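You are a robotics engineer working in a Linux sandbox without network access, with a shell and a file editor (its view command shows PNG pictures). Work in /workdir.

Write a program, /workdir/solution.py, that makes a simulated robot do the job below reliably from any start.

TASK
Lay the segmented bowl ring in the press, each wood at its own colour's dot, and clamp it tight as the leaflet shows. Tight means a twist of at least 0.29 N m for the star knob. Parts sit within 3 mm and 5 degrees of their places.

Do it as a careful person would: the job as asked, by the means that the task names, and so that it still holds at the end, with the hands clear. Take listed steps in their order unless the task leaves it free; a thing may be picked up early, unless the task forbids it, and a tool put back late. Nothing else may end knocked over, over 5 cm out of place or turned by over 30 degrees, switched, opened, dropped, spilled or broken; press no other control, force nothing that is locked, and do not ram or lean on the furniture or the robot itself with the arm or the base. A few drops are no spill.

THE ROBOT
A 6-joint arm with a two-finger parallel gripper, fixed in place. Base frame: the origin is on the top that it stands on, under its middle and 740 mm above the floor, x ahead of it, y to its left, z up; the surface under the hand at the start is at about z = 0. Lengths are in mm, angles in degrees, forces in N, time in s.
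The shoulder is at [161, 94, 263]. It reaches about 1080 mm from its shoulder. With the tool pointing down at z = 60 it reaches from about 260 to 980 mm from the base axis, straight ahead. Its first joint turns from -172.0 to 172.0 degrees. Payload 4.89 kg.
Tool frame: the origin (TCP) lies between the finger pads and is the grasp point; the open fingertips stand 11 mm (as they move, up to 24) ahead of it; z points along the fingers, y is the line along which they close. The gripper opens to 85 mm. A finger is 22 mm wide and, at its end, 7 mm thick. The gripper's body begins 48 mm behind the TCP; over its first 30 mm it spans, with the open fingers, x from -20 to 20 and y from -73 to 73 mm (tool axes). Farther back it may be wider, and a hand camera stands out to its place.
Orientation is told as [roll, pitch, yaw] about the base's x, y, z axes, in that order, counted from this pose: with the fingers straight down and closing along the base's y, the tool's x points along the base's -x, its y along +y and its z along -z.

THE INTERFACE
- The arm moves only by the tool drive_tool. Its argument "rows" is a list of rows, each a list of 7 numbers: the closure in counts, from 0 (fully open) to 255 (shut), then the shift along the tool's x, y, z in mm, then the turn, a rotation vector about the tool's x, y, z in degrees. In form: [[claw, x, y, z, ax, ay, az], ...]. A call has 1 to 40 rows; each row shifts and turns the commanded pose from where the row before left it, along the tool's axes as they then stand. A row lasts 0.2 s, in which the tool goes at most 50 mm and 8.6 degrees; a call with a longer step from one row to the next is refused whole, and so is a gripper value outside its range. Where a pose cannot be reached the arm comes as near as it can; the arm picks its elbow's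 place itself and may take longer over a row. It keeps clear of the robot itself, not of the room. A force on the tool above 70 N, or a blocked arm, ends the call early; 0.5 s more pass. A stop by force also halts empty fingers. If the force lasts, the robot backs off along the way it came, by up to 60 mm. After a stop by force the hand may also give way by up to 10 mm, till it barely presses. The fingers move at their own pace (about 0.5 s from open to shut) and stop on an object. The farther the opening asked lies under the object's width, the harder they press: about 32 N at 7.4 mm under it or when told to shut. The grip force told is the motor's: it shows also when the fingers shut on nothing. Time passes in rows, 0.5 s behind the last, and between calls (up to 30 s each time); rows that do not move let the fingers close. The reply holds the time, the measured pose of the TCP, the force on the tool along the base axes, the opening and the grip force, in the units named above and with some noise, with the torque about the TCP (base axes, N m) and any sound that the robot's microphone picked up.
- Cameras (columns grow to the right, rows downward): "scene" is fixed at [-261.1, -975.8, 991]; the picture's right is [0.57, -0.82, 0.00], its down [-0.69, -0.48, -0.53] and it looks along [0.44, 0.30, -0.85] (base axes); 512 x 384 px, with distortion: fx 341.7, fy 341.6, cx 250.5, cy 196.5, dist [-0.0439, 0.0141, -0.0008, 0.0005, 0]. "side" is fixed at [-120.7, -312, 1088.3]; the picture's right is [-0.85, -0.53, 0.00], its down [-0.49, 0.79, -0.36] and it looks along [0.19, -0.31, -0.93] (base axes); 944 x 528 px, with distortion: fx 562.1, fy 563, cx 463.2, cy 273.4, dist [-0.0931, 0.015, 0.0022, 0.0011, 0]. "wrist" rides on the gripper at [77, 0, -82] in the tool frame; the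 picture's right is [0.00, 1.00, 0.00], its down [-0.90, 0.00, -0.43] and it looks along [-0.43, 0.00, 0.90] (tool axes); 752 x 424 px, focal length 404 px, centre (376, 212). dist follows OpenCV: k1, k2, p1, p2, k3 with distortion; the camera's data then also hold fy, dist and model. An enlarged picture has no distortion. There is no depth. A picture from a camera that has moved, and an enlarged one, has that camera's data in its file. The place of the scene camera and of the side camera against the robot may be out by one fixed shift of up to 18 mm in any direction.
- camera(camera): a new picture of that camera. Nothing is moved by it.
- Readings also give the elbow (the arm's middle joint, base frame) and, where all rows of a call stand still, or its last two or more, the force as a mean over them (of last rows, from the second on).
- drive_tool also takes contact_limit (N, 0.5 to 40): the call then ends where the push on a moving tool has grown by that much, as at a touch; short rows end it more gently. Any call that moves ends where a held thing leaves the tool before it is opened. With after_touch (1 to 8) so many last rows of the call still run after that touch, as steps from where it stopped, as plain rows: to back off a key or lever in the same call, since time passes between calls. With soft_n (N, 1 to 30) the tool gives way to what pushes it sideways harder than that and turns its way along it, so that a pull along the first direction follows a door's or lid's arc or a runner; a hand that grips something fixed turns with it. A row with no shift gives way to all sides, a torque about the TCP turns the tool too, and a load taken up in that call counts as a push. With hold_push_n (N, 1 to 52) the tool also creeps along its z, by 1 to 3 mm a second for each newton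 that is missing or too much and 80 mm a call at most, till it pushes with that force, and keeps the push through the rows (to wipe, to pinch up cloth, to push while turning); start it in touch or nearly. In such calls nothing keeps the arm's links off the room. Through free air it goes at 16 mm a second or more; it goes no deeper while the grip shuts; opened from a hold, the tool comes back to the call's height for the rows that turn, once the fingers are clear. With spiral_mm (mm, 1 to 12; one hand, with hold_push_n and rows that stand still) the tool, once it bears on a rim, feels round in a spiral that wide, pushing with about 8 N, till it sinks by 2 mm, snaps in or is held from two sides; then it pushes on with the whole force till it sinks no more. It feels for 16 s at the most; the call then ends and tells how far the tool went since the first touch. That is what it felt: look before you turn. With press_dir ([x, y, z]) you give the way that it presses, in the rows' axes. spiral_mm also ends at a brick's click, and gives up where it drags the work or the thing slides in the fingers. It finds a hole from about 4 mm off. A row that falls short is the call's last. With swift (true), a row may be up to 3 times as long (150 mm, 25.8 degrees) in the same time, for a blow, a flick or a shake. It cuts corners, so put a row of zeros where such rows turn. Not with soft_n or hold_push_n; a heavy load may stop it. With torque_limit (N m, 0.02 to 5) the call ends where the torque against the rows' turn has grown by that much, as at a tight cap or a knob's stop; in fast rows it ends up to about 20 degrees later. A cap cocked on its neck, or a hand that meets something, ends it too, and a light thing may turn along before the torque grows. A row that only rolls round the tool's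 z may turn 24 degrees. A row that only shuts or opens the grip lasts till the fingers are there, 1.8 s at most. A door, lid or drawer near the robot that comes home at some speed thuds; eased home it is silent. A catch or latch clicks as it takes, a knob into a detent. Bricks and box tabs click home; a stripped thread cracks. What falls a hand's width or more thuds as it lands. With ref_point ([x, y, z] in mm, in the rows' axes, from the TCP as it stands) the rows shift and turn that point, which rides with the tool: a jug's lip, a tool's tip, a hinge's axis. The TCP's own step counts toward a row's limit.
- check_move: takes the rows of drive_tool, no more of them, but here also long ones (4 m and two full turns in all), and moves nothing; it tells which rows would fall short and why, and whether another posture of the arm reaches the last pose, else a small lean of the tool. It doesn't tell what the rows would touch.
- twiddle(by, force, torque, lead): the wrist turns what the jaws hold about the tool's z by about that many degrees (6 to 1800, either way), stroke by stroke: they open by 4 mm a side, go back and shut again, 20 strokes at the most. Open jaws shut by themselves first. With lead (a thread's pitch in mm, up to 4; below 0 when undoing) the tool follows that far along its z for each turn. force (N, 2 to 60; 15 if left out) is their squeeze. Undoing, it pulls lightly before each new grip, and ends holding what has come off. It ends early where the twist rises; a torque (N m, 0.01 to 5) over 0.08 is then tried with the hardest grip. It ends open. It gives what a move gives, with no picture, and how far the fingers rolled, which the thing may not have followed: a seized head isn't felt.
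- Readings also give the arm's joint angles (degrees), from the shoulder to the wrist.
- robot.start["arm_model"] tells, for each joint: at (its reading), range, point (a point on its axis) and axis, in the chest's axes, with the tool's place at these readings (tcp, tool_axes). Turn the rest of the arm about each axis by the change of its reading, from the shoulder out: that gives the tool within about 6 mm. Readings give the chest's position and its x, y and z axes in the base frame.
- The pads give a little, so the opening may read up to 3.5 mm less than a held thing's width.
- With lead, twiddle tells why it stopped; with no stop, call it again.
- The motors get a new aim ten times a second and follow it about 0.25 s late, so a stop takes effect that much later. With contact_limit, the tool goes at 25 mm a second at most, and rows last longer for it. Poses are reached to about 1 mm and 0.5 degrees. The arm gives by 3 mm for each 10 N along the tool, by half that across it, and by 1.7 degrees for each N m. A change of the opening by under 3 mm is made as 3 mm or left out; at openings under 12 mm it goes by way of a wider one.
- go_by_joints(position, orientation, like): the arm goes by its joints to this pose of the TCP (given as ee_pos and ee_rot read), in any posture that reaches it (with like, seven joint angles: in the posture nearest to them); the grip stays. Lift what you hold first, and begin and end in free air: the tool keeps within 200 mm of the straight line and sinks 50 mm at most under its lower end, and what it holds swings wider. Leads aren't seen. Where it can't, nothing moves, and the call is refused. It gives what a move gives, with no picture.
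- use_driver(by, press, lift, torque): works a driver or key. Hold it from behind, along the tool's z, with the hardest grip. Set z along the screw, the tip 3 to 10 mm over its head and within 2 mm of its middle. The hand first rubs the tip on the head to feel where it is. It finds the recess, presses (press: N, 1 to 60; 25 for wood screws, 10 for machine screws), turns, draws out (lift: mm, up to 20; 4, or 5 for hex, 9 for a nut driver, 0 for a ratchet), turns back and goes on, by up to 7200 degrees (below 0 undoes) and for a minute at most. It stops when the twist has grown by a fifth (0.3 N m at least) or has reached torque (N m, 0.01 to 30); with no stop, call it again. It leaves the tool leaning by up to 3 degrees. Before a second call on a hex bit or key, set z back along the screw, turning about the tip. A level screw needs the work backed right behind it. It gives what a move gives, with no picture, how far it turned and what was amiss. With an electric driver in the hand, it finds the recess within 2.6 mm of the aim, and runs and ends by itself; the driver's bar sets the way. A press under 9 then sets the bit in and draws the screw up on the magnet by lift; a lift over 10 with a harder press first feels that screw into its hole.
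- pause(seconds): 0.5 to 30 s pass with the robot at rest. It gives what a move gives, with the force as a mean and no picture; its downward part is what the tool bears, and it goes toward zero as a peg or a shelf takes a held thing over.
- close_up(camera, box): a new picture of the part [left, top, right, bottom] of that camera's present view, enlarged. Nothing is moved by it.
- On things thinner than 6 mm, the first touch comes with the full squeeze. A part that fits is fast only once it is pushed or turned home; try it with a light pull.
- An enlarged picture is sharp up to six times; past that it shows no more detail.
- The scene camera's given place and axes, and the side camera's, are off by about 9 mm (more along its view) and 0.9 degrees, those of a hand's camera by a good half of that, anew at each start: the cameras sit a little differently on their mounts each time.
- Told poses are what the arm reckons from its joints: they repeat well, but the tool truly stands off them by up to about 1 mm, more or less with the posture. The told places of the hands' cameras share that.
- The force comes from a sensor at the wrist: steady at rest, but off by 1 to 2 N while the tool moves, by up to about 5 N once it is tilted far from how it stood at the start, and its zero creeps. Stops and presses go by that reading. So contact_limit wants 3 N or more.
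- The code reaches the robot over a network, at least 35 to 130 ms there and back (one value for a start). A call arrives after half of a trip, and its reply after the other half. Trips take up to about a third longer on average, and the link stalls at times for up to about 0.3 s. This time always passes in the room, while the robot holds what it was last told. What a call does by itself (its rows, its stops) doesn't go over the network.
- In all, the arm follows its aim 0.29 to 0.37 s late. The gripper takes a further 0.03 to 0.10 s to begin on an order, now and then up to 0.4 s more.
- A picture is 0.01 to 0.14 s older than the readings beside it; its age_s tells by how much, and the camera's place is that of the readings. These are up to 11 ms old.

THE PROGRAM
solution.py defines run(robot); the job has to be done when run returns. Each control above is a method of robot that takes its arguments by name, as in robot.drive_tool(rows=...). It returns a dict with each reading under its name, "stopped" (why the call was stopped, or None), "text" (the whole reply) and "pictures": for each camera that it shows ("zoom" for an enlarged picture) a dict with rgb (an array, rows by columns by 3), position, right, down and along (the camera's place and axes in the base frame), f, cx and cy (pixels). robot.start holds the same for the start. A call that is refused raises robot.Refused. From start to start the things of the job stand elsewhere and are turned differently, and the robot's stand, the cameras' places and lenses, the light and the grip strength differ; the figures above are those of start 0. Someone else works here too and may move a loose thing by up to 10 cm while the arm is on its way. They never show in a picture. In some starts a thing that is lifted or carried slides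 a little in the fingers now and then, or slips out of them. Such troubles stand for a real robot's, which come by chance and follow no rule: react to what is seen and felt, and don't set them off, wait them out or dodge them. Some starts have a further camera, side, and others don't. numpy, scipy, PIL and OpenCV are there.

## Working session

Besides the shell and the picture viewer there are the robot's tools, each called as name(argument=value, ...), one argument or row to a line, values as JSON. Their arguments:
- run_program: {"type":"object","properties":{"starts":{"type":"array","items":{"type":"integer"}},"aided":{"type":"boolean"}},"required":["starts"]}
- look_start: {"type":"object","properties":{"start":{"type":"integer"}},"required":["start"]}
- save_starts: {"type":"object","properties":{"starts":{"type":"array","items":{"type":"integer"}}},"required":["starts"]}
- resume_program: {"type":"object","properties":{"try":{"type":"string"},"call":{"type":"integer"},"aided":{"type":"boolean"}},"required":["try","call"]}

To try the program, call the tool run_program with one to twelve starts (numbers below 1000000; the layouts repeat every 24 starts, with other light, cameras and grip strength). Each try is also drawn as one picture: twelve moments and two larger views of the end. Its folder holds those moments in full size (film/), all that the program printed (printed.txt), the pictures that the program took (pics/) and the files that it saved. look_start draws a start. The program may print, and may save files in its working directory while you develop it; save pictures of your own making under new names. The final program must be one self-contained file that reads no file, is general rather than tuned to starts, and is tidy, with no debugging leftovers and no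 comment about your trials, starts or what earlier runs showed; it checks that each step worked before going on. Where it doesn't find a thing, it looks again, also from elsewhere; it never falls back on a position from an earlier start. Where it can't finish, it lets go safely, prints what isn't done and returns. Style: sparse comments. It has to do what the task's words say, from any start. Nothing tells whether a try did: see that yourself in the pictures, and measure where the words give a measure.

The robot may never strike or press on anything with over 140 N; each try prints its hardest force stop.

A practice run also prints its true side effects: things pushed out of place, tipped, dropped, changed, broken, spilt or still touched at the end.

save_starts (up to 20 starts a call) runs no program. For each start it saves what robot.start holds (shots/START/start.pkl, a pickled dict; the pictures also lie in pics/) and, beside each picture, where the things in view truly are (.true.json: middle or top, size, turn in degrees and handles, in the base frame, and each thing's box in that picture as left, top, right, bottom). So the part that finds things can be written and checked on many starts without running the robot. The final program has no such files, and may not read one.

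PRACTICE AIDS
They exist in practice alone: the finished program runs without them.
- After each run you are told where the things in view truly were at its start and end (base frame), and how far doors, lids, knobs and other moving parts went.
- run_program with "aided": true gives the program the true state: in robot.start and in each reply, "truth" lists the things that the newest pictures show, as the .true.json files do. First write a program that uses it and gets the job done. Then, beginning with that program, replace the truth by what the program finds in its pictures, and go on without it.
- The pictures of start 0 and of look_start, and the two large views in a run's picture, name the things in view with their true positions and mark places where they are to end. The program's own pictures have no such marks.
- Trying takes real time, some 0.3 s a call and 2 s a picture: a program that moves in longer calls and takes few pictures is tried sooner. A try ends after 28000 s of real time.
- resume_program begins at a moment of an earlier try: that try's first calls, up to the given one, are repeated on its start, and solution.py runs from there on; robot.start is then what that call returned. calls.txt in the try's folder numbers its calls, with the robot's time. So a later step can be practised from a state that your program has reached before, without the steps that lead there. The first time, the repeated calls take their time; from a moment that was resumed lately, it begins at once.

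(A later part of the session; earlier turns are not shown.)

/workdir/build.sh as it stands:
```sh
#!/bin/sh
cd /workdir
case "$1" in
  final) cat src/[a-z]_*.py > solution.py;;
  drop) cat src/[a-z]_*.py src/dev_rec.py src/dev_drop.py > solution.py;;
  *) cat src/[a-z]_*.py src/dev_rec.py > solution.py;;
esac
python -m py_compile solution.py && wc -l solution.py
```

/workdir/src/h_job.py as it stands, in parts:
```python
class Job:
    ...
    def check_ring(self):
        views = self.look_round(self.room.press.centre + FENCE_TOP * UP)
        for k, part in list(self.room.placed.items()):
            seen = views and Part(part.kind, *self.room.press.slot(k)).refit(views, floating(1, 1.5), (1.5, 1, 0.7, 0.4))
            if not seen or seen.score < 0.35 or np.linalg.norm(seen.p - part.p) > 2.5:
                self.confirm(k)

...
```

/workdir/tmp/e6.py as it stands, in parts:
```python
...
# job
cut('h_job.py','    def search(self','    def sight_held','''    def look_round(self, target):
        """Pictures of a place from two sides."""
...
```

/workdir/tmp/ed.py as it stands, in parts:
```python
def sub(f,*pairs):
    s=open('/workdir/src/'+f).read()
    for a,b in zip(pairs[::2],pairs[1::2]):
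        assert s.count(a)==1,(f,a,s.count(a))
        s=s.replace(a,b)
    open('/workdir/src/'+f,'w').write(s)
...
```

```bash
cd /workdir; cat src/f_room.py src/g_hold.py
```

```text
def solid(*faces):
    """A convex solid, from (normal, point) pairs, as a fixed number of planes."""
    planes = [[*normal, -normal @ point] for normal, point in faces]
    return np.array(planes + planes[:1] * (13 - len(planes)))


def post(middle, radius, top, yaw=0.0, sides=12):
    normals = heading(yaw + np.arange(sides) * 360 / sides)
    return solid((UP, top * UP), *((n, middle + radius * n) for n in normals))


@lru_cache(200)
def part_solids(part):
    if part.kind in WOODS:
        ends = [(heading(s * 105.0), np.array([SEG_DEPTH / 2, s * SEG_LONG / 2, 0])) for s in (1, -1)]
        flats = [(s * np.eye(3)[i], s * SEGMENT.size / 2) for s in (1, -1) for i in (0, 2)]
        return [solid(*((part.R @ n, part.p + part.R @ q) for n, q in ends + flats))]
    top = part.outline()[:, 2].max()
    if part.kind == "disc":
        return [post(part.p, 76, top - 20), post(part.p, 23, top)]
    return [post(part.p, part.radius(), top)]


def hand_spheres(opening):
    """Spheres (x, y, z, radius) round the fingers, the gripper and its camera, with a margin."""
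    half, tip = opening / 2, finger_reach(opening)
    knee, spheres = min(half + 22, 66), []
    for side in (1, -1):
        spheres += [(x, side * (half + y), tip - back, 1.5) for x in np.linspace(-11, 11, 6)
                    for y, back in ((0, 0), (7, 0), (13, 6), (13, 20), (0, 14))]
        spheres += [(x, side * y, z, 14) for x in (-9, 9)
                    for y, z in ((half + 5, tip - 38), (knee, tip - 48), ((knee + 58) / 2, (tip - 120) / 2), (58, -72))]
    spheres += [(0, 0, z, 48) for z in range(-78, -230, -28)]
    return np.array(spheres + [(82, 0, -92, 38), (55, 0, -112, 30)], float)


class Leaflet:
    """The leaning leaflet behind the press, found as the bright sheet at one of the plate's sides."""

    def __init__(self, views, press):
        across, up = np.linspace(-0.47, 0.47, 18) * LEAFLET_WIDTH, np.linspace(0.05, 0.7, 8)
        slope = np.array([LEAFLET_RUN, 0, LEAFLET_HEIGHT])
        rim = np.array([(0, y, 0) for y in across] + [t * slope + (0, s * LEAFLET_WIDTH / 2, 0) for s in (1, -1) for t in up])
        inward = np.array([unit(slope)] * len(across) + [(0, -s, 0) for s in (1, -1) for _ in up])
        outward = np.array([(-1, 0, 0)] * len(across) + [(0, s, 0) for s in (1, -1) for _ in up])

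        def place(x):
            R = turn(x[..., 2:] * UP)
            return press.centre + x[..., :1] * R[..., 0] + x[..., 1:2] * R[..., 1], R

        def score(x, blur):
            p, R = place(x)
            within, beyond = (p[:, None] + (rim + blur * way) @ R.transpose(0, 2, 1) for way in (inward, outward))
            total = count = 0.0
            for view in views:
                seen = view.sees(within) & view.sees(beyond)
                step = view.sample(view.log[..., 2], within) - view.sample(view.log[..., 2], beyond)
                total, count = total + (seen * np.clip(step, -0.2, 0.3)).sum(axis=1), count + seen.sum(axis=1)
            return total / (count + 2 * len(rim)) / 0.3

        tries = np.array([(a, y, press.yaw + side + yaw) for a in range(135, 300, 15) for y in range(-240, 241, 30)
                          for side in range(0, 360, 90) for yaw in (-6, 0, 6)], float)
        x, self.score = climb(score, tries[score(tries, 18).argmax()], (10, 20, 3), (14, 10, 8, 6, 4, 4, 3))
        self.p, self.R = place(x)
        self.ahead = max(heading(press.bearings()[::3]), key=lambda way: way @ self.R[:, 0])

    def corners(self, margin):
        side = [(-margin, 0), (LEAFLET_RUN - margin, LEAFLET_HEIGHT + margin), (LEAFLET_DEPTH, LEAFLET_HEIGHT), (LEAFLET_DEPTH, 0)]
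        return self.p + np.array([(x, s * (LEAFLET_WIDTH / 2 + margin), z) for x, z in side for s in (1, -1)]) @ self.R.T

    def solids(self):
        """The leaflet, and the wall that is taken to stand right behind it."""
        ahead, left = self.R[:, 0], self.R[:, 1]
        face = unit(UP * LEAFLET_RUN - ahead * LEAFLET_HEIGHT)
        ends = [(s * left, self.p + s * (LEAFLET_WIDTH / 2 + 1) * left) for s in (1, -1)]
        return [solid((face, self.p + 2 * face), (UP, (LEAFLET_HEIGHT + 8) * UP), *ends),
                solid((-self.ahead, max(self.corners(0), key=lambda p: p @ self.ahead) - 8 * self.ahead))]


class Room:
    """What is known of the table: the press, the leaflet, the loose parts and other people's things."""

    def __init__(self, kin):
        self.kin = kin
        self.press = self.axis = self.leaflet = self.clutter = self.area = None
        self.parts, self.placed = [], {}

    def solids(self, without):
        found = [solid((UP, 0 * UP))]
        if self.press:
            centre, yaw = self.press.centre, self.press.yaw
            found += [post(centre, PLATE_HALF, PLATE_TOP, yaw, 4), post(centre, 96, FENCE_TOP, yaw),
                      post(centre, ROD_RADIUS + 8, ROD_TOP + 2)]
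        if self.leaflet:
            found += self.leaflet.solids()
        return found + [s for part in [*self.parts, *self.placed.values()] if part is not without for s in part_solids(part)]

    def distance(self, points, without=None, table=True):
        """How far, at least, the points are from all that is known."""
        flat = points.reshape(-1, 3).astype(np.float32)
        least = np.full(len(flat), np.inf, np.float32)
        for planes in np.array(self.solids(without)[0 if table else 1:], np.float32):
            least = np.minimum(least, (planes[:, :3] @ flat.T + planes[:, 3:]).max(axis=0))
        if self.clutter is not None:
            corner, pitch, gaps = self.clutter
            beside = map_coordinates(gaps, (flat[:, :2] - corner).T / pitch, order=1, mode="nearest")
            least = np.minimum(least, np.maximum(beside, flat[:, 2] - CLUTTER_HEIGHT))
        return least.reshape(points.shape[:-1])

    def clearance(self, p, R, spheres, without=None):
        """The least gap round the hand and the arm at each pose; far below zero where it is out of reach."""
        ok, arm = self.kin.solve(p, R)
        points = np.concatenate([p[:, None] + spheres[:, :3] @ R.transpose(0, 2, 1), arm], 1)
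        gaps = self.distance(points, without) - np.r_[spheres[:, 3], np.full(arm.shape[1], ARM_RADIUS)]
        return np.where(ok, gaps.min(axis=1), -1000.0)

    def detours(self, start, goal, laden):
        """Lists of stops from start to goal, the shortest first; a load stays low and off the press where it can."""
        (p0, _), (p1, _) = start, goal
        centre = self.press.centre if self.press else (p0 + p1) / 2
        vias = [(p0 + p1) / 2, *(centre + r * heading(a) for r in (125, 240) for a in range(0, 360, 45))]
        heights = [min(p0[2], p1[2]) + 16, *(max(p0[2], p1[2]) + np.array([0, 30, 70, 140, 240]))]
        options = [([], 1.0)]
        for via, z, lift, square in product(vias, heights, (0, 1), (0, 1)):
            if (not lift or z > p0[2] + 1) and (not square or abs(z - p1[2]) > 1):
                last = at_height(p1, z) if z > p1[2] else at_height(via, p1[2])
                points = [at_height(p0, z)] * lift + [at_height(via, z)] + [last] * square
                options += [(points, delay) for delay in (1.0, 8.0, 0.12)]

        def cost(option):
            points = np.array([p0, *option[0], p1])
            lengths, middles = np.linalg.norm(np.diff(points, axis=0), axis=1), (points[1:] + points[:-1]) / 2
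            over = np.linalg.norm((middles - centre)[:, :2], axis=1) < 130
            return lengths @ (1 + laden * (middles[:, 2] / 100 + over)) + 15 * len(points) + 150 * (option[1] != 1)

        return (self.kin.stops(start, points, goal, delay) for points, delay in sorted(options, key=cost)[:500])

    def routes(self, start, goal, spheres, laden):
        """Routes that keep a margin from everything, except near their ends where there is less room."""
        ends, axes = map(np.array, zip(start, goal))
        gaps = self.clearance(ends, axes, spheres)

        def is_free(*stops):
            p, R = self.kin.path(stops, 14.0)
            away = np.maximum(np.linalg.norm(p[:, None] - ends, axis=2) - 30, 0)
            least = np.clip((gaps - 1 + 0.15 * away).min(axis=1), -25, MARGIN)
            return all((self.clearance(p[part], R[part], spheres) >= least[part]).all()
                       for part in (slice(None, None, 5), slice(None)))

        for leaving, coming in product((0, 1), repeat=2):
            first, last = backed(start, 90 * leaving), backed(goal, 90 * coming)
            if gaps[1] >= 0 and (not leaving or is_free(start, first)) and (not coming or is_free(goal, last)):
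                yield from ([first] * leaving + stops + [goal] * coming
                            for stops in self.detours(first, last, laden) if is_free(first, *stops))

    def mask(self, view):
        view.hide(self.leaflet.corners(6))
        view.hide(self.press.corners())
        view.hide(self.press.centre + np.array([100 * heading(a) + 45 * UP for a in range(0, 360, 30)]))

    def notice(self, view, middle, half):
        """Brings the loose parts up to date within a square of the table; returns those that this picture fixed."""
        kinds = [kind for kind in SHAPES if kind not in self.placed]
        unmasked = view.open.copy()
        self.mask(view)
        seen = [part for part in find_parts(view, kinds, middle, half) if (part.p - self.press.centre) @ self.axis < WORK_SPAN]
        unseen = []
        view.open = unmasked
        for old in self.parts:
            if old.astray or np.abs(old.p - middle)[:2].max() > half or view.sees(old.outline()).mean() < 0.8:
                unseen.append(old)
                continue
            twins = [part for part in seen if part.kind == old.kind and apart(part.p, old.p) < 8]
            again = twins[0] if twins else old.refit([view], sliding(2, 4 * (old.kind not in ("disc", "collar"))))
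            if again.scale < 0.8 * old.scale and again.score > 0.25:
                unseen.append(old)
            elif again.score > 0.42 and not twins:
                seen.append(again)
        self.parts = []
        for part in sorted(seen + unseen, key=lambda part: -part.astray - part.score - 0.1 * part.scale):
            if not any(part.overlaps(other) for other in self.parts):
                self.parts.append(part)
        return seen

    def notice_fallen(self, views, kind, middle, goals):
        """Looks round a place for a part that may lie anyhow, on top of anything that is known."""
        points, heights = grid(middle, 156, 6, 0).reshape(-1, 3), np.arange(1, 80, 2.0)
        floors = ((self.distance(points[:, None] + heights[:, None] * UP) < 0) * (heights + 1)).max(axis=1)
        fits = find_fallen(views, kind, points + floors[:, None] * UP, [pose for _, pose in goals][:6 if kind in WOODS else 1])
        known = [other for other in [*self.parts, *self.placed.values()] if other.kind == kind]
        part = max((part for part in fits if all(np.linalg.norm(part.p - other.p) > 18 for other in known)),
                   key=lambda part: part.score, default=None)
        if part is None or part.score < 0.4:
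            return None
        part.astray = not part.upright() or part.bottom() > 4
        if not part.astray:
            part.p[2], part.R = part.shape.size[2] / 2, turn(bearing(part.R[:, 0]) * UP)
        home = [name for name, (p, _) in goals if np.linalg.norm(p - part.p) < 3.5 and part.upright()]
        if home:
            self.placed[home[0]] = part
        else:
            self.parts.append(part)
        return part

    def map_clutter(self, views):
        """Coloured things that are no part of the job; their height isn't seen, so they count as tall."""
        pitch = 5.0
        points = grid(self.press.centre, 800, pitch, 10.0)
        seen = np.array([view.sees(points) for view in views])
        coloured = np.array([view.sample(view.coloured, points) > 0.5 for view in views])
        taken = (seen & coloured).sum(axis=0) > 0.7 * seen.sum(axis=0)
        for part in self.parts:
            taken &= np.linalg.norm((points - part.p)[..., :2], axis=2) > part.radius() + 14
        taken = cv2.morphologyEx(taken.astype(np.uint8), cv2.MORPH_CLOSE, np.ones((3, 3)))
        _, labels, stats, _ = cv2.connectedComponentsWithStats(cv2.morphologyEx(taken, cv2.MORPH_OPEN, np.ones((2, 2))))
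        taken = (labels > 0) & (stats[labels, cv2.CC_STAT_AREA] * pitch**2 > 2500)
        gaps = cv2.distanceTransform((~taken).astype(np.uint8), cv2.DIST_L2, 5) * pitch
        self.clutter = (points[0, 0, :2], pitch, gaps - pitch)

    def free_spots(self, part):
        """Roomy places on the table, between things that were seen to stand on it, the best first."""
        points = grid(self.press.centre, 600, 20, 5.0).reshape(-1, 3)
        inside = np.array([cv2.pointPolygonTest(self.area, (x, y), True) for x, y, _ in points.tolist()])
        points = points[inside > part.radius() - 15]
        room = self.distance(points, part, table=False) - part.radius()
        high = self.distance(points + 110 * UP, part, table=False)
        reach = np.linalg.norm((points - self.kin.root)[:, :2], axis=1)
        aside = wrap(bearing(points - self.kin.root) - bearing(self.press.centre - self.kin.root))
        cost = (np.linalg.norm(points - part.p, axis=1) + 8 * np.maximum(45 - room, 0) + 3 * np.maximum(90 - high, 0)
                + 5 * np.maximum(np.abs(reach - 590) - 190, 0) + 12 * np.maximum(np.abs(aside) - 14, 0))
        spots = []
        for k in np.argsort(cost):
            if room[k] > 12 and len(spots) < 8 and all(apart(points[k], spot) > 45 for spot in spots):
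                spots.append(at_height(points[k], part.shape.size[2] / 2))
        return spots


@dataclass(eq=False)
class Hold:
    """A part with the pose of the tool that grips it. Only a direct hold can set it into the press."""

    part: Part
    pose: tuple
    width: float
    opening: float
    direct: bool
    cost: float = 0.0
    bias: np.ndarray = None  # how far off the hand camera saw the part when it was gripped

    def tool_for(self, p, R):
        change = R @ self.part.R.T
        return p + change @ (self.pose[0] - self.part.p), change @ self.pose[1]

    def part_at(self, p, R):
        change = R @ self.pose[1].T
        return Part(self.part.kind, p + change @ (self.part.p - self.pose[0]), change @ self.part.R)

    def spheres(self):
        points = (self.part.outline()[::3] - self.pose[0]) @ self.pose[1]
        return np.r_[hand_spheres(self.width), np.c_[points, np.zeros(len(points))]]


def pinches(kind):
    """Closing axis, middle and width in the part's frame, and a cost that is 0 where the press has room for the fingers."""
    for angle in range(0, 180, 15):
        axis = heading(angle)
        if kind in WOODS and angle:
            corners = SEGMENT.skin[np.abs(SEGMENT.skin[:, 2]) < 5]
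            ends = corners[np.argsort(corners @ axis)[[0, -1]]]
            yield axis, at_height(ends.mean(axis=0), 0), (ends[1] - ends[0]) @ axis, 40 if angle % 90 in (15, 75) else 70
        else:
            yield axis, 0 * UP, 46.0 if kind == "disc" else SHAPES[kind].size[0], 0


def ways_to_hold(part, tilts=(0,)):
    """The fingers lean about their closing axis, which itself may be tilted; a fallen part can be stood up in them."""
    tips = {"disc": (15,), "collar": (2.5,), "knob": (6, 10)}.get(part.kind, (8, 11, 5))
    top = np.abs(part.R[2]).argmax()
    up = part.R[:, top] * np.sign(part.R[2, top])
    for (axis, middle, width, cost), side, tilt in product(pinches(part.kind), (1, -1), tilts):
        if abs(axis[top]) > 0.1:
            continue
        ahead = np.cross(up, side * part.R @ axis)
        down = turn(tilt * ahead) @ -up
        y, foot = np.cross(down, ahead), part.p + part.R @ middle - up * part.shape.size[2] / 2
        for lean, (rank, tip), gap in product((0, 12, -12, 22, -22, 32, 42, -42, 50), enumerate(tips), (8, 4)):
            cos, sin = np.cos(np.radians(lean)), np.sin(np.radians(lean))
            x, z = ahead * cos - down * sin, down * cos + ahead * sin
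            if abs(z @ part.R[:, 2]) > 0.6:
                p = foot + up * (tip + 11 * abs(sin) + abs(y @ up) * width / 2) + 9 * sin * ahead - finger_reach(width) * z
                direct = cost == lean == tilt == 0 and part.upright() and not (part.kind in WOODS and tip < 8)
                yield Hold(part, (p, np.stack([x, y, z], -1)), width, width + 2 * gap, direct,
                           cost + 1.5 * abs(lean) + 25 * rank + 50 * (gap < 8))


class Planner:
    """Chooses how to take a part and where to put it."""

    def __init__(self, room):
        self.room, self.kin = room, room.kin
        self.failed = []

    def goals(self, kind):
        """The places that wait for a part of this kind, each with its name and pose."""
        press = self.room.press
        if kind in WOODS:
            return [(k, press.slot(k)) for k in range(12) if press.woods[k] == kind and k not in self.room.placed]
        poses = [(press.centre + STACK[kind] * UP, turn(a * UP)) for a in range(0, 360, 30)]
        return [] if kind in self.room.placed else [(kind, pose) for pose in poses]

    def needed(self, kind):
        return len({name for name, _ in self.goals(kind)})

    def missing(self, kind):
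        return self.needed(kind) > sum(part.kind == kind for part in self.room.parts)

    def best_goal(self, hold, goals):
        """The cost of the nearest goal that the wrist can reach with this hold, and that goal."""
        p, R = map(np.array, zip(*(hold.tool_for(*pose) for _, pose in goals)))
        roll = self.kin.roll(p, R)
        cost = 0.1 * np.abs(roll - self.kin.roll(*hold.pose)) + 0.05 * np.linalg.norm(p - hold.pose[0], axis=1)
        cost[~self.kin.solve(p, R)[0] | (np.abs(roll) > self.kin.roll_limit - 2)] = np.inf
        return cost.min(), goals[cost.argmin()]

    def is_clear(self, hold, pose):
        """Whether the hand has room to come, to grip at this pose and to lift."""
        poses = [backed(pose, d) for d in (0, 7, 15, 25, 45, HOVER)] + [raised(pose, LIFT)]
        p, R = map(np.array, zip(*poses))
        return (self.room.clearance(p, R, hand_spheres(hold.opening), hold.part).min() > 0
                and self.room.clearance(p[:1], R[:1], hand_spheres(hold.width), hold.part).min() > 0)

    def holds(self, kind, now):
        """The free holds on parts of this kind, the best first."""
        parts = sorted((part for part in self.room.parts if part.kind == kind), key=lambda part: -part.score)
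        parts = [part for part in parts if part.astray] or parts[:self.needed(kind)]
        for tilts in ((0,), (10, -10)):
            holds = [hold for part in parts for hold in ways_to_hold(part, tilts)]
            yield from (hold for hold in self.ranked(holds, now) if self.is_clear(hold, hold.pose))

    def ranked(self, holds, now):
        if not holds:
            return []
        p, R = map(np.array, zip(*(hold.pose for hold in holds)))
        cost = 0.1 * np.abs(self.kin.roll(p, R) - self.kin.roll(*now))
        cost += 0.3 * np.minimum(np.linalg.norm(p - HOVER * R[..., 2] - now[0], axis=1), 60)
        for at, axes in self.failed:
            near = np.linalg.norm(p - at, axis=1) < 25
            cost += near * (100 * ((R * axes).sum(axis=(1, 2)) > 2.85) + 50 * (R[..., 2] @ axes[:, 2] > 0.99))
        goals, usable = self.goals(holds[0].part.kind), np.flatnonzero(self.kin.solve(p, R)[0])
        for k in usable:
            hold = holds[k]
            onward = self.best_goal(hold, goals)[0] if hold.direct else np.inf
            hold.direct = onward < np.inf
            cost[k] += hold.cost + min(onward, 220)
        return [holds[k] for k in usable[np.argsort(cost[usable])]]

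    def handy_hold(self, part):
        """A hold that takes a part that lies so straight to the press, if there is one."""
        goals = self.goals(part.kind)
        return next((hold for hold in ways_to_hold(part) if hold.direct and self.kin.solve(*hold.pose)[0]
                     and self.best_goal(hold, goals)[0] < np.inf), None)

    def rests(self, hold, now):
        """Poses of the tool that stand the held part upright where it is handy, each with the hold that is to follow."""
        flip = turn([180 * (hold.pose[1][:, 2] @ hold.part.R[:, 2] > 0), 0, 0])
        for spot in self.room.free_spots(hold.part):
            parts = [Part(hold.part.kind, spot, turn(yaw * UP), 0.7) for yaw in range(0, 360, 30)]
            options = [(hold.tool_for(spot, part.R @ flip), part) for part in parts]
            options.sort(key=lambda option: abs(self.kin.roll(*option[0]) - self.kin.roll(*now)))
            options = ((pose, self.handy_hold(part)) for pose, part in options if self.is_clear(hold, raised(pose, 3)))
            yield from islice((option for option in options if option[1]), 2)
```

```bash
cd /workdir; cat src/dev_rec.py src/dev_drop.py; cat tmp/lib.py tmp/lg.sh tmp/sh.py tmp/ed.py
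```

```text
import pickle as _pk, time as _tm, inspect as _in, traceback as _tb
np.set_printoptions(precision=1, suppress=True, linewidth=200)
_S = dict(n=0, calls=0, t=0.0, truth={}, reply=None, job=None, cpu=_tm.process_time())
_log = open('log.txt', 'w')
def _say(*a):
    print(f"[{_S['calls']} {_S['t']:.0f}s]", *a, file=_log, flush=True)
_KIND = {'map': 'maple', 'wal': 'walnut', 'pad': 'padauk', 'pre': 'disc', 'ste': 'collar', 'sta': 'knob'}
def _true(part):
    ts = [t for t in _S.get('now') or [] if _KIND.get(t['name'][:3]) == part.kind and 'leaflet' not in t['name']]
    if not ts: return ''
    t = min(ts, key=lambda t: np.linalg.norm(np.array(t['centre']) - part.p))
    return f"true-est {np.array(t['centre']) - part.p} yaw {wrap(t['yaw'] - bearing(part.R[:, 0])):.0f} tilt {t['tilt']}"
def _fmt(x):
    if isinstance(x, Part): return f"{x.kind}{x.p} y{bearing(x.R[:, 0]):.0f} s{x.score:.2f}{'' if x.upright() else ' TILT%.0f' % np.degrees(np.arccos(abs(x.R[2, 2])))}"
    if isinstance(x, Hold): return f"Hold({_fmt(x.part)} tcp{x.pose[0]} lean{np.degrees(np.arccos(min(1, -x.pose[1][2, 2]))):.0f} w{x.width:.0f}/{x.opening:.0f} direct={x.direct})"
    if isinstance(x, tuple) and len(x) == 2 and isinstance(x[0], np.ndarray): return str(x[0])
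    if isinstance(x, list): return '[' + '; '.join(_fmt(y) for y in x) + ']'
    if isinstance(x, View): return 'view'
    return str(x)
def _wrap(cls, name, after=None):
    f = getattr(cls, name)
    def g(self, *a, **k):
        try: r = f(self, *a, **k)
        except (Setback, Trouble) as e:
            _say(name, 'raised', repr(e)); raise
        _say(name, *(map(_fmt, a) if name not in ('notice', 'pick', 'measure_press', 'notice_fallen') else ()), '->', _fmt(r)[:900 if name != 'feel' else 7], after(self, r) if after else '')
        return r
    setattr(cls, name, g)
_look = Arm.look
def _rec_look(self):
    view = _look(self)
    _S['n'] += 1
    tag = '_'.join(f.function for f in _in.stack()[1:6] if f.function not in ('g', 'look'))
    job = _S['job']
    _pk.dump(dict(png=cv2.imencode('.png', view.rgb.astype(np.uint8))[1].tobytes(), f=view.focal[0], c=view.centre, tool=view.tool, opening=view.opening,
                  mount=self.mount, tag=tag, truth=_S.get('now'), time=_S['t'], call=_S['calls'], table=job.table,
                  parts=[vars(p) for p in job.room.parts], placed={k: vars(p) for k, p in job.room.placed.items()}, lost=job.lost, held=job.hold and vars(job.hold.part_at(self.p, self.R))), open(f"v_{_S['n']:03d}.pkl", 'wb'))
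    _say('look', _S['n'], tag)
    return view
Arm.look = _rec_look
_refit = Part.refit
def _rec_refit(self, *a, **k):
    r = _refit(self, *a, **k)
    who = _in.currentframe().f_back.f_code.co_name
    if who == 'check_ring': _say('   ring', self.kind, f'{r.score:.2f}', r.p - self.p)
    if who in ('sight_held',):
        R = _S['job'].arm.R
        _say('   fit', who, f"{r.score:.2f}", 'shift', (r.p - self.p) @ R, 'turn', turn_between(self.R, r.R) @ self.R.T @ R, _true(r))
    return r
Part.refit = _rec_refit
for _n in ('set_down', 'insert', 'search', 'tighten', 'find_press'): _wrap(Job, _n)
_wrap(Job, 'approach', lambda s, r: _true(r.part))
_wrap(Job, 'pick', lambda s, r: f"width {s.arm.width}")
_wrap(Job, 'tamp', lambda s, r: '')
_wrap(Room, 'notice_fallen', lambda s, r: r and _true(r))
_wrap(Job, 'seat', lambda s, r: f"at {s.arm.p}")
_wrap(Job, 'measure_press', lambda s, r: s.room.press and f"{s.room.press.centre} {s.room.press.yaw:.2f} {np.round(s.arm.mount, 2).tolist()} {s.room.press.woods}")
_wrap(Job, 'survey', lambda s, r: f"leaflet {s.room.leaflet.score:.2f} {s.room.leaflet.p} n={len(s.room.parts)} {_fmt(s.room.parts)}")
_wrap(Room, 'notice')
_wrap(Arm, 'wiggle', lambda s, r: f"at {s.p}")
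_wrap(Arm, 'feel', lambda s, r: f"at {s.p} F{s.force}")
class _Spy:
    def __init__(self, robot):
        self._r = robot; self.start = robot.start; self.Refused = robot.Refused
    def __getattr__(self, name):
        def call(**k):
            _S['calls'] += 1
            try: r = getattr(self._r, name)(**k)
            except self.Refused as e:
                _say(name, 'REFUSED', e); raise
            _S['t'] = r.get('time_s', _S['t']); _S['reply'] = r
            if name == 'camera': _S['now'] = r.get('truth')
            if name == 'check_move' and 'fall short' in r['text']: _say('check_move', r['text'][:260].replace('\n', ' '))
            if name == 'drive_tool':
                if r['stopped'] and 'contact_limit' not in k: _say('STOP', r['stopped'][:200], r['ee_pos'], r['grip_width'])
                if r.get('sound') or r.get('sounds'): _say('SOUND', r.get('sound') or r.get('sounds'))
                if _in.stack()[2].function == 'roll_by' and k['rows'][0][0] == 255: _say('  turn', r['ee_pos'], 'F', r['wrist_force'], 'T', r['torque'], r['grip_width'], round(sum(x[6] for x in k['rows'])))
            return r
        return call
_init = Job.__init__
def _rec_init(self, robot):
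    _init(self, robot); _S['job'] = self
Job.__init__ = _rec_init
_run = run
def run(robot):
    try: _run(_Spy(robot))
    except Exception:
        _say(_tb.format_exc()); print(_tb.format_exc()[-600:])
    job = _S['job']
    _pk.dump(dict(press=job.room.press and vars(job.room.press), leaflet=job.room.leaflet and vars(job.room.leaflet), clutter=job.room.clutter, axis=job.room.axis, area=job.room.area,
                  model=robot.start.get('arm_model'), chest=robot.start['chest position']), open('known.pkl', 'wb'))
    print(f"end: tight={job.tight} placed={len(job.room.placed)} t={_S['t']:.0f}s calls={_S['calls']} pics={_S['n']} cpu={_tm.process_time() - _S['cpu']:.0f}")
_rng = np.random.default_rng()
_D = dict(left=0, armed=None)
_pick0 = Job.pick
def _pick(self, hold):
    _pick0(self, hold)
    _D['armed'] = None
    if _D['left'] < 7 and _rng.random() < (0.33 if hold.part.kind in WOODS else 0.45):
        _D['armed'] = _rng.choice(['way', 'way', 'near', 'near', 'hover', 'slot'])
Job.pick = _pick
_drive0 = Arm.drive
def _drive(self, poses, **options):
    job, mode = _S['job'], _D['armed']
    names = [f.function for f in _in.stack()[1:8]]
    if mode and job.hold:
        k = None
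        if mode in ('way', 'near') and 'travel' in names:
            d = np.array([apart(p, job.room.press.centre) for p, _ in poses])
            ks = np.flatnonzero(d < 160) if mode == 'near' else np.arange(len(d))
            if len(ks): k = int(_rng.choice(ks))
        if mode == 'hover' and 'move' in names and ('wedge_in' in names or 'slip_on' in names): k = int(_rng.integers(len(poses)))
        if mode == 'slot' and 'lower' in names: k = int(_rng.integers(len(poses)))
        if k is not None:
            _D['armed'] = None; _D['left'] += 1
            claw, opening = self.claw, self.opening
            if k: _drive0(self, poses[:k], **options)
            self.set_opening(job.hold.width + 3); _drive0(self, (poses[k:] + poses[-1:] * 2)[:2])
            _say('DROP', mode, job.hold.part.kind, self.p)
            self.set_opening(job.hold.width + 3); _drive0(self, [raised(self.aim, 25), raised(self.aim, 50)])
            self.claw, self.opening = claw, opening; _drive0(self, [self.aim])
            return 'dropped'
    return _drive0(self, poses, **options)
Arm.drive = _drive
import glob, pickle, sys, time
import numpy as np, cv2
np.set_printoptions(precision=2, suppress=True, linewidth=180)
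_src = ''.join(open(f).read() for f in sorted(glob.glob('/workdir/src/[a-z]_*.py')))
open('/workdir/tmp/_all.py','w').write(_src)
exec(compile(_src, '/workdir/tmp/_all.py', 'exec'))
def load(f, mount=None):
    d = pickle.load(open(f, 'rb'))
    rgb = cv2.imdecode(np.frombuffer(d['png'], np.uint8), 1)
    v = View(dict(rgb=rgb, f=d['f'], cx=d['c'][0], cy=d['c'][1], position=[0,0,0], right=[1,0,0], down=[0,1,0], along=[0,0,1]), d['tool'], d['opening'])
    v.mount(d['mount'] if mount is None else mount); v.meta = d
    return v
def show(view, scale=1):
    im = view.rgb.astype(np.uint8)[..., ::-1].copy()
    return cv2.resize(im, None, fx=scale, fy=scale, interpolation=cv2.INTER_CUBIC) if scale != 1 else im
def poly(im, px, col=(0,255,0), scale=1, closed=True):
    cv2.polylines(im, [np.round(((np.asarray(px)+0.5)*scale-0.5)*16).astype(np.int32)], closed, col, 1, cv2.LINE_AA, 4)
def tile(ims, cols, out='/workdir/tmp/a.png'):
    H=max(i.shape[0] for i in ims); W=max(i.shape[1] for i in ims)
    ims=[np.pad(i,((0,H-i.shape[0]),(0,W-i.shape[1]),(0,0))) for i in ims]
    while len(ims)%cols: ims.append(ims[0]*0)
    cv2.imwrite(out,np.vstack([np.hstack(ims[i:i+cols]) for i in range(0,len(ims),cols)]))
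def dataset(s):
    mount, pv = pickle.load(open('/workdir/tmp/cal.pkl','rb'))[s]
    press = Press.__new__(Press); vars(press).update(pv)
    known = pickle.load(open(f'/workdir/runs/008_start{s}/known.pkl','rb'))[0]
    return [load(f, mount) for f in sorted(glob.glob(f'/workdir/runs/008_start{s}/v_*.pkl'))], press, list(known.values())
def overlay(v, part, scale=3, half=190, gamma=0.6, centre=None):
    im=(255*(show(v,scale)/255)**gamma).astype(np.uint8); sh=part.shape
    rays=(v.p-part.p)@part.R-sh.points; f=(np.einsum('ni,nfi->nf',rays,sh.faces)>0).sum(1)
    for q,k in zip(v.project(part.outline()),f):
        if k: cv2.circle(im,tuple(np.round((q+0.5)*scale-0.5).astype(int).tolist()),1,(0,255,0) if k==1 else (255,128,0),-1)
    c=((v.project(part.p) if centre is None else np.array(centre))*scale).astype(int); im=np.pad(im,((half,half),(half,half),(0,0)))
    c=np.clip(c,0,[im.shape[1]-2*half,im.shape[0]-2*half])
    return im[c[1]:c[1]+2*half,c[0]:c[0]+2*half]
#!/bin/sh
# lg.sh RUN FROM TO
awk -v a=$2 -v b=$3 '{n=substr($1,2)+0; if(n>=a&&n<=b)print}' /workdir/runs/$1/log.txt | grep -v "fit sight\|notice\|\] look\|pick ->\|insert ->" | cut -c1-${4:-170}
from lib import *
d=sys.argv[1]; ims=[]
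for n in sys.argv[2:]:
    v=load(f'/workdir/runs/{d}/v_{int(n):03d}.pkl'); im=show(v)
    cv2.putText(im,f"{n} {v.meta['tag'][:24]} {v.meta['time']:.0f}s",(5,18),0,0.6,(0,255,0),2); ims.append(im if len(sys.argv)<7 else cv2.resize(im,None,fx=.66,fy=.66,interpolation=cv2.INTER_AREA))
tile(ims,2 if len(ims)<5 else 3)
def sub(f,*pairs):
    s=open('/workdir/src/'+f).read()
    for a,b in zip(pairs[::2],pairs[1::2]):
        assert s.count(a)==1,(f,a,s.count(a))
        s=s.replace(a,b)
    open('/workdir/src/'+f,'w').write(s)
def cut(f,start,end,new):
    s=open('/workdir/src/'+f).read()
    assert s.count(start)==1,(f,start,s.count(start))
    i=s.index(start); j=s.index(end,i+1) if end else len(s)
    open('/workdir/src/'+f,'w').write(s[:i]+new+s[j:])
```

```bash
cd /workdir/tmp; python - <<'E'
from ed import *
sub('h_job.py', "seen.score < 0.35 or np.linalg.norm(seen.p - part.p) > 2.5", "seen.score < 0.45 or np.linalg.norm(seen.p - part.p) > 4.5")
E
cd ..; ./build.sh
```

```text
1560 solution.py
```

run_program(
  starts=[39,40,43,46,54,66],
  aided=true,
)

```text
start 39: the program ran to its end; ended at 692 s after 461 calls; force stops 0; side effects: none; picture: runs/021_start39/film.png
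truly, at the start (base frame, mm): maple segment middle [221.0, -739.0, 11.0], turned 5.0 degrees; walnut segment middle [-5.0, -676.0, 11.0], turned -102.0 degrees; maple segment middle [418.0, -829.0, 11.0], turned -17.0 degrees; padauk segment middle [410.0, -726.0, 11.0], turned 19.0 degrees; maple segment middle [334.0, -717.0, 11.0], turned -130.0 degrees; walnut segment middle [327.0, -866.0, 11.0], turned 16.0 degrees; maple segment middle [337.0, -796.0, 11.0], turned 170.0 degrees; padauk segment middle [109.0, -718.0, 11.0], turned -52.0 degrees; maple segment middle [276.0, -732.0, 11.0], turned 12.0 degrees; walnut segment middle [217.0, -946.0, 11.0], turned -88.0 degrees; maple segment middle [486.0, -918.0, 11.0], turned -60.0 degrees; padauk segment middle [290.0, -949.0, 11.0], turned 60.0 degrees; pressure disc middle [457.0, -210.0, 16.0], turned -69.0 degrees; steel collar middle [411.0, -370.0, 5.0], turned 14.0 degrees; star knob middle [81.0, -405.0, 12.0], turned -71.0 degrees; green pencil middle [339.0, -65.0, 86.0], turned 90.0 degrees
truly, at the end (base frame, mm): maple segment middle [300.0, -467.0, 29.0], turned 90.0 degrees; walnut segment middle [337.0, -602.0, 29.0], turned -60.0 degrees; maple segment middle [364.0, -576.0, 29.0], turned -29.0 degrees; padauk segment middle [373.0, -539.0, 29.0], turned 1.0 degrees; maple segment middle [301.0, -613.0, 29.0], turned -90.0 degrees; walnut segment middle [337.0, -476.0, 29.0], turned 60.0 degrees; maple segment middle [237.0, -504.0, 29.0], turned 150.0 degrees; padauk segment middle [264.0, -603.0, 29.0], turned -119.0 degrees; maple segment middle [363.0, -503.0, 29.0], turned 30.0 degrees; walnut segment middle [227.0, -541.0, 29.0], turned -179.0 degrees; maple segment middle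 [237.0, -577.0, 29.0], turned -149.0 degrees; padauk segment middle [263.0, -477.0, 29.0], turned 121.0 degrees; pressure disc middle [300.0, -540.0, 56.0], turned -98.0 degrees; steel collar middle [301.0, -540.0, 77.0], turned -15.0 degrees; star knob middle [300.0, -540.0, 94.0], turned -70.0 degrees; segment press leaflet middle [578.0, -598.0, 133.0], turned -85.0 degrees
padauk: the part wasn't gripped
end: tight=True placed=15 t=692s calls=461 pics=72 cpu=76

start 40: the program ran to its end; ended at 879 s after 980 calls; force stops 0; side effects: none; picture: runs/021_start40/film.png
truly, at the start (base frame, mm): maple segment middle [203.0, -832.0, 11.0], turned 23.0 degrees; walnut segment middle [105.0, -743.0, 11.0], turned -65.0 degrees; maple segment middle [340.0, -878.0, 11.0], turned 22.0 degrees; padauk segment middle [392.0, -762.0, 11.0], turned -18.0 degrees; maple segment middle [275.0, -767.0, 11.0], turned -19.0 degrees; walnut segment middle [212.0, -983.0, 11.0], turned 171.0 degrees; maple segment middle [281.0, -846.0, 11.0], turned 8.0 degrees; padauk segment middle [34.0, -637.0, 11.0], turned 163.0 degrees; maple segment middle [169.0, -765.0, 11.0], turned 90.0 degrees; walnut segment middle [90.0, -870.0, 11.0], turned -136.0 degrees; maple segment middle [460.0, -853.0, 11.0], turned 109.0 degrees; padauk segment middle [371.0, -944.0, 11.0], turned 11.0 degrees; pressure disc middle [341.0, -332.0, 16.0], turned 175.0 degrees; steel collar middle [215.0, -380.0, 5.0], turned 25.0 degrees; star knob middle [107.0, -417.0, 12.0], turned 159.0 degrees; segment press leaflet middle [547.0, -584.0, 133.0], turned -89.0 degrees
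truly, at the end (base frame, mm): maple segment middle [250.0, -663.0, 29.0], turned -90.0 degrees; walnut segment middle [286.0, -653.0, 29.0], turned -60.0 degrees; maple segment middle [340.0, -878.0, 11.0], turned 22.0 degrees; padauk segment middle [323.0, -590.0, 29.0], turned 0.0 degrees; maple segment middle [313.0, -626.0, 29.0], turned -30.0 degrees; walnut segment middle [286.0, -527.0, 29.0], turned 60.0 degrees; maple segment middle [313.0, -554.0, 29.0], turned 30.0 degrees; padauk segment middle [213.0, -653.0, 29.0], turned -120.0 degrees; maple segment middle [250.0, -517.0, 29.0], turned 90.0 degrees; walnut segment middle [177.0, -590.0, 29.0], turned -180.0 degrees; maple segment middle [460.0, -853.0, 11.0], turned 109.0 degrees; padauk segment middle [213.0, -527.0, 29.0], turned 120.0 degrees; pressure disc middle [341.0, -332.0, 16.0], turned 175.0 degrees; steel collar middle [215.0, -380.0, 5.0], turned 25.0 degrees; star knob middle [107.0, -417.0, 12.0], turned 159.0 degrees; segment press leaflet middle [547.0, -584.0, 133.0], turned -89.0 degrees
maple: the part slipped out
maple: no maple part can be reached
maple: no maple part can be reached
maple: no maple part can be reached
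maple: no maple part can be reached
maple: no maple part can be reached
maple: no maple part can be reached
maple: no maple part can be reached
maple: no maple part can be reached
maple: no maple part can be reached
maple: no maple part can be reached
maple: no maple part can be reached
maple: no maple part can be reached
Stopped: the maple part can't be put in. Not done: 2 x maple, 1 x disc, 1 x collar, 1 x knob, the tightening.
end: tight=False placed=10 t=879s calls=980 pics=285 cpu=264

start 43: the program ran to its end; ended at 643 s after 438 calls; force stops 0; side effects: none; picture: runs/021_start43/film.png
truly, at the start (base frame, mm): maple segment middle [85.0, -849.0, 11.0], turned -49.0 degrees; walnut segment middle [50.0, -701.0, 11.0], turned 73.0 degrees; maple segment middle [396.0, -812.0, 11.0], turned 70.0 degrees; padauk segment middle [367.0, -746.0, 11.0], turned 67.0 degrees; maple segment middle [291.0, -759.0, 11.0], turned 142.0 degrees; walnut segment middle [264.0, -989.0, 11.0], turned -172.0 degrees; maple segment middle [292.0, -867.0, 11.0], turned -8.0 degrees; padauk segment middle [83.0, -651.0, 11.0], turned 84.0 degrees; maple segment middle [194.0, -737.0, 11.0], turned 72.0 degrees; walnut segment middle [-1.0, -849.0, 11.0], turned -91.0 degrees; maple segment middle [469.0, -897.0, 11.0], turned -113.0 degrees; padauk segment middle [217.0, -814.0, 11.0], turned -46.0 degrees; pressure disc middle [279.0, -309.0, 16.0], turned -163.0 degrees; steel collar middle [104.0, -486.0, 5.0], turned 39.0 degrees; star knob middle [26.0, -442.0, 12.0], turned 10.0 degrees
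truly, at the end (base frame, mm): maple segment middle [250.0, -663.0, 29.0], turned -90.0 degrees; walnut segment middle [177.0, -590.0, 29.0], turned -180.0 degrees; maple segment middle [314.0, -554.0, 29.0], turned 30.0 degrees; padauk segment middle [323.0, -590.0, 29.0], turned 0.0 degrees; maple segment middle [187.0, -553.0, 29.0], turned 150.0 degrees; walnut segment middle [286.0, -527.0, 29.0], turned 60.0 degrees; maple segment middle [313.0, -626.0, 29.0], turned -30.0 degrees; padauk segment middle [214.0, -527.0, 29.0], turned 120.0 degrees; maple segment middle [250.0, -517.0, 29.0], turned 90.0 degrees; walnut segment middle [286.0, -653.0, 29.0], turned -60.0 degrees; maple segment middle [187.0, -627.0, 29.0], turned -150.0 degrees; padauk segment middle [214.0, -653.0, 29.0], turned -120.0 degrees; pressure disc middle [251.0, -590.0, 56.0], turned -163.0 degrees; steel collar middle [250.0, -590.0, 77.0], turned 69.0 degrees; star knob middle [250.0, -590.0, 94.0], turned -7.0 degrees; segment press leaflet middle [548.0, -550.0, 133.0], turned -91.0 degrees
end: tight=True placed=15 t=643s calls=438 pics=62 cpu=64

start 46: the program ran to its end; ended at 650 s after 416 calls; force stops 0; side effects: none; picture: runs/021_start46/film.png
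truly, at the start (base frame, mm): maple segment middle [222.0, -830.0, 11.0], turned -48.0 degrees; walnut segment middle [90.0, -838.0, 11.0], turned -84.0 degrees; maple segment middle [362.0, -840.0, 11.0], turned -10.0 degrees; padauk segment middle [340.0, -776.0, 11.0], turned -7.0 degrees; maple segment middle [288.0, -771.0, 11.0], turned -13.0 degrees; walnut segment middle [176.0, -903.0, 11.0], turned 11.0 degrees; maple segment middle [310.0, -858.0, 11.0], turned 5.0 degrees; padauk segment middle [85.0, -718.0, 11.0], turned -42.0 degrees; maple segment middle [192.0, -756.0, 11.0], turned 168.0 degrees; walnut segment middle [17.0, -834.0, 11.0], turned -40.0 degrees; maple segment middle [413.0, -924.0, 11.0], turned 27.0 degrees; padauk segment middle [283.0, -923.0, 11.0], turned -19.0 degrees; pressure disc middle [298.0, -355.0, 16.0], turned -176.0 degrees; steel collar middle [74.0, -421.0, 5.0], turned -96.0 degrees; star knob middle [167.0, -234.0, 12.0], turned -29.0 degrees; segment press leaflet middle [532.0, -603.0, 133.0], turned -85.0 degrees
truly, at the end (base frame, mm): maple segment middle [250.0, -663.0, 29.0], turned -90.0 degrees; walnut segment middle [287.0, -653.0, 29.0], turned -60.0 degrees; maple segment middle [250.0, -517.0, 29.0], turned 90.0 degrees; padauk segment middle [323.0, -590.0, 29.0], turned 0.0 degrees; maple segment middle [313.0, -626.0, 29.0], turned -30.0 degrees; walnut segment middle [286.0, -527.0, 29.0], turned 60.0 degrees; maple segment middle [313.0, -554.0, 29.0], turned 30.0 degrees; padauk segment middle [214.0, -653.0, 29.0], turned -120.0 degrees; maple segment middle [187.0, -626.0, 29.0], turned -150.0 degrees; walnut segment middle [177.0, -590.0, 29.0], turned -180.0 degrees; maple segment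 middle [187.0, -554.0, 29.0], turned 150.0 degrees; padauk segment middle [213.0, -527.0, 29.0], turned 120.0 degrees; pressure disc middle [250.0, -591.0, 56.0], turned -176.0 degrees; steel collar middle [250.0, -590.0, 77.0], turned -66.0 degrees; star knob middle [250.0, -590.0, 94.0], turned -68.0 degrees; segment press leaflet middle [532.0, -603.0, 133.0], turned -85.0 degrees
end: tight=True placed=15 t=650s calls=416 pics=59 cpu=60

start 54: the program ran to its end; ended at 671 s after 413 calls; force stops 0; side effects: none; picture: runs/021_start54/film.png
truly, at the start (base frame, mm): maple segment middle [141.0, -682.0, 11.0], turned 61.0 degrees; walnut segment middle [42.0, -673.0, 11.0], turned -149.0 degrees; maple segment middle [401.0, -782.0, 11.0], turned 162.0 degrees; padauk segment middle [415.0, -672.0, 11.0], turned 150.0 degrees; maple segment middle [314.0, -658.0, 11.0], turned 179.0 degrees; walnut segment middle [179.0, -929.0, 11.0], turned 157.0 degrees; maple segment middle [305.0, -776.0, 11.0], turned 16.0 degrees; padauk segment middle [207.0, -789.0, 11.0], turned 77.0 degrees; maple segment middle [216.0, -708.0, 11.0], turned 11.0 degrees; walnut segment middle [118.0, -777.0, 11.0], turned -128.0 degrees; maple segment middle [435.0, -886.0, 11.0], turned 146.0 degrees; padauk segment middle [318.0, -848.0, 11.0], turned 114.0 degrees; pressure disc middle [333.0, -182.0, 16.0], turned -179.0 degrees; steel collar middle [182.0, -231.0, 5.0], turned 90.0 degrees; star knob middle [298.0, -317.0, 12.0], turned 163.0 degrees; green pencil middle [419.0, -15.0, 86.0], turned 90.0 degrees
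truly, at the end (base frame, mm): maple segment middle [298.0, -417.0, 29.0], turned 91.0 degrees; walnut segment middle [227.0, -490.0, 29.0], turned -180.0 degrees; maple segment middle [236.0, -454.0, 29.0], turned 150.0 degrees; padauk segment middle [262.0, -427.0, 29.0], turned 120.0 degrees; maple segment middle [237.0, -526.0, 29.0], turned -150.0 degrees; walnut segment middle [338.0, -428.0, 29.0], turned 59.0 degrees; maple segment middle [363.0, -527.0, 29.0], turned -30.0 degrees; padauk segment middle [373.0, -491.0, 29.0], turned -1.0 degrees; maple segment middle [364.0, -455.0, 29.0], turned 29.0 degrees; walnut segment middle [336.0, -554.0, 29.0], turned -60.0 degrees; maple segment middle [300.0, -563.0, 29.0], turned -90.0 degrees; padauk segment middle [263.0, -553.0, 29.0], turned -120.0 degrees; pressure disc middle [300.0, -490.0, 56.0], turned 152.0 degrees; steel collar middle [300.0, -491.0, 77.0], turned 119.0 degrees; star knob middle [300.0, -490.0, 94.0], turned 112.0 degrees; segment press leaflet middle [573.0, -594.0, 133.0], turned -97.0 degrees
end: tight=True placed=15 t=671s calls=413 pics=59 cpu=65

start 66: the program ran to its end; ended at 675 s after 440 calls; force stops 0; side effects: none; picture: runs/021_start66/film.png
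truly, at the start (base frame, mm): maple segment middle [265.0, -765.0, 11.0], turned 63.0 degrees; walnut segment middle [191.0, -740.0, 11.0], turned 0.0 degrees; maple segment middle [438.0, -750.0, 11.0], turned -116.0 degrees; padauk segment middle [431.0, -661.0, 11.0], turned -88.0 degrees; maple segment middle [319.0, -644.0, 11.0], turned 103.0 degrees; walnut segment middle [390.0, -859.0, 11.0], turned -147.0 degrees; maple segment middle [361.0, -724.0, 11.0], turned -175.0 degrees; padauk segment middle [219.0, -658.0, 11.0], turned -176.0 degrees; maple segment middle [377.0, -654.0, 11.0], turned 1.0 degrees; walnut segment middle [39.0, -789.0, 11.0], turned 161.0 degrees; maple segment middle [541.0, -790.0, 11.0], turned -132.0 degrees; padauk segment middle [325.0, -957.0, 11.0], turned -38.0 degrees; pressure disc middle [334.0, -211.0, 16.0], turned -155.0 degrees; steel collar middle [92.0, -348.0, 5.0], turned 121.0 degrees; star knob middle [103.0, -532.0, 12.0], turned -171.0 degrees
truly, at the end (base frame, mm): maple segment middle [298.0, -417.0, 29.0], turned 91.0 degrees; walnut segment middle [337.0, -554.0, 29.0], turned -60.0 degrees; maple segment middle [300.0, -563.0, 29.0], turned -90.0 degrees; padauk segment middle [373.0, -491.0, 29.0], turned 0.0 degrees; maple segment middle [237.0, -455.0, 29.0], turned 151.0 degrees; walnut segment middle [335.0, -426.0, 29.0], turned 62.0 degrees; maple segment middle [238.0, -527.0, 29.0], turned -150.0 degrees; padauk segment middle [264.0, -553.0, 29.0], turned -120.0 degrees; maple segment middle [363.0, -527.0, 29.0], turned -30.0 degrees; walnut segment middle [228.0, -491.0, 29.0], turned -179.0 degrees; maple segment middle [362.0, -452.0, 29.0], turned 31.0 degrees; padauk segment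 middle [262.0, -428.0, 29.0], turned 121.0 degrees; pressure disc middle [300.0, -491.0, 56.0], turned 174.0 degrees; steel collar middle [301.0, -490.0, 77.0], turned 151.0 degrees; star knob middle [300.0, -490.0, 94.0], turned 176.0 degrees; segment press leaflet middle [584.0, -530.0, 133.0], turned -90.0 degrees
end: tight=True placed=15 t=675s calls=440 pics=60 cpu=65
```

```bash
cd /workdir; grep -n "slipped" runs/021_start40/log.txt; awk '/slipped/{f=1} f{print; n++} n>45{exit}' runs/021_start40/log.txt | cut -c1-260
```

```text
176:[217 318s] insert raised Setback('the part slipped out')
[217 318s] insert raised Setback('the part slipped out')
[220 323s] look 38 look_at_<genexpr>_<genexpr>_look_round
[223 328s] look 39 look_at_<genexpr>_<genexpr>_look_round
[223 328s] notice_fallen -> maple[ 303.  -787.9   11. ] y13 s0.66 true-est [ 0.  -0.1  0. ] yaw 0 tilt 0
[223 328s] notice -> [maple[ 460.3 -853.2   11. ] y109 s0.61; maple[ 301.9 -788.4   11. ] y13 s0.64] 
[223 328s] notice -> [maple[ 301.9 -789.4   11. ] y13 s0.63] 
[223 328s] search maple -> None 
[226 350s] look 40 approach_step_work
[226 350s] notice -> [maple[ 201.5 -833.    11. ] y22 s0.60; maple[ 339.6 -879.5   11. ] y22 s0.60; maple[ 302.  -788.8   11. ] y12 s0.61] 
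[226 350s] approach maple -> Hold(maple[ 302.  -788.8   11. ] y12 s0.61 tcp[ 302.  -788.8   31.8] lean0 w24/40 direct=True) true-est [1.  0.8 0. ] yaw 1 tilt 0
[229 358s] feel [ 302.  -788.8   31.8] -> None at [ 302.  -789.    31.1] F[-0.1  0.   0.3]
[231 359s] look 41 sight_held_pick_step
[231 359s]    fit sight_held 0.52 shift [ 0.7 -0.  -1.5] turn [0. 0. 0.] true-est [ 0.1  0.1 -1.5] yaw -0 tilt 0
[231 359s]    fit sight_held 0.52 shift [ 0.6 -0.  -1.4] turn [-0.  -0.3 -0. ] true-est [ 0.1  0.2 -1.4] yaw -0 tilt 0
[232 361s] pick -> None width 24.1
[235 363s] look 42 sight_held_check_hold_insert
[235 363s]    fit sight_held 0.62 shift [1.2 0.  0.6] turn [0. 0. 0.] true-est [ 0.7 -0.4 -1.3] yaw -0 tilt 1
[235 363s]    fit sight_held 0.60 shift [ 0.2 -0.   1.6] turn [-0. -2.  0.] true-est [ 0.2  0.5 -0.3] yaw -0 tilt 1
[238 368s] feel [ 319.4 -550.3   59.4] 6.0 -> None at [ 319.4 -550.1   59.4] F[0.3 0.  0. ]
[239 369s] feel [ 312.5 -554.3   59.4] 12.0 -> None at [ 312.6 -554.2   59.5] F[0.  0.6 0.1]
[240 370s] feel [ 312.5 -554.3   48.4] 6.0 -> stopped at [ 312.7 -554.5   52.1] F[-0.2  0.3  1.1]
[240 370s] seat 51.44689023826965 10 -> 0.6531097617303487 at [ 312.7 -554.5   52.1]
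[242 372s] insert -> None 
[245 376s] look 43 approach_step_work
[245 376s] notice -> [maple[ 201.9 -832.8   11. ] y23 s0.62] 
[245 376s] approach maple -> Hold(maple[ 201.9 -832.8   11. ] y23 s0.62 tcp[ 201.9 -832.8   31.8] lean0 w24/40 direct=True) true-est [1.1 0.8 0. ] yaw 0 tilt 0
[247 382s] feel [ 201.9 -832.8   31.8] -> None at [ 202.2 -832.6   31.1] F[ 0.  -0.1  0.5]
[249 383s] look 44 sight_held_pick_step
[249 383s]    fit sight_held 0.52 shift [ 1.1  0.  -1.6] turn [0. 0. 0.] true-est [ 0.2 -0.3 -1.6] yaw -0 tilt 0
[249 383s]    fit sight_held 0.52 shift [ 1.   0.  -1.5] turn [ 0.  -0.4  0. ] true-est [ 0.1 -0.2 -1.5] yaw -0 tilt 0
[250 384s] pick -> None width 24.1
[253 388s] look 45 sight_held_check_hold_insert
[253 388s]    fit sight_held 0.57 shift [ 1.  -0.  -1.5] turn [0. 0. 0.] true-est [-0.4 -0.3 -1.2] yaw -0 tilt 1
[253 388s]    fit sight_held 0.57 shift [ 1.1  0.  -1.7] turn [ 0.  -0.5  0. ] true-est [-0.5 -0.3 -1.4] yaw -0 tilt 1
[255 391s] feel [ 249.7 -670.9   57.3] 6.0 -> None at [ 249.6 -671.4   57.1] F[ 0.4 -0.1  0.3]
[256 392s] feel [ 249.7 -662.9   57.3] 12.0 -> None at [ 249.6 -663.5   57. ] F[-0.1  0.1  0.1]
[257 394s] feel [ 249.7 -662.9   46.3] 6.0 -> stopped at [ 249.4 -663.    49.1] F[ 0.  -0.1  1.2]
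[257 394s] seat 49.29903438096836 10 -> -0.19903438096835657 at [ 249.4 -663.    49.1]
[259 396s] insert -> None 
[262 399s] look 46 approach_step_work
[262 399s] notice -> [maple[ 460.  -852.4   11. ] y109 s0.55; maple[ 339.1 -878.3   11. ] y22 s0.62] 
[265 401s] look 47 approach_step_work
[265 401s] notice -> [maple[ 460.  -852.5   11. ] y109 s0.56; maple[ 339.  -878.4   11. ] y22 s0.62] 
[268 403s] look 48 approach_step_work
[268 403s] notice -> [maple[ 460.  -852.5   11. ] y109 s0.55; maple[ 339.  -878.4   11. ] y22 s0.62] 
[271 405s] look 49 approach_step_work
```

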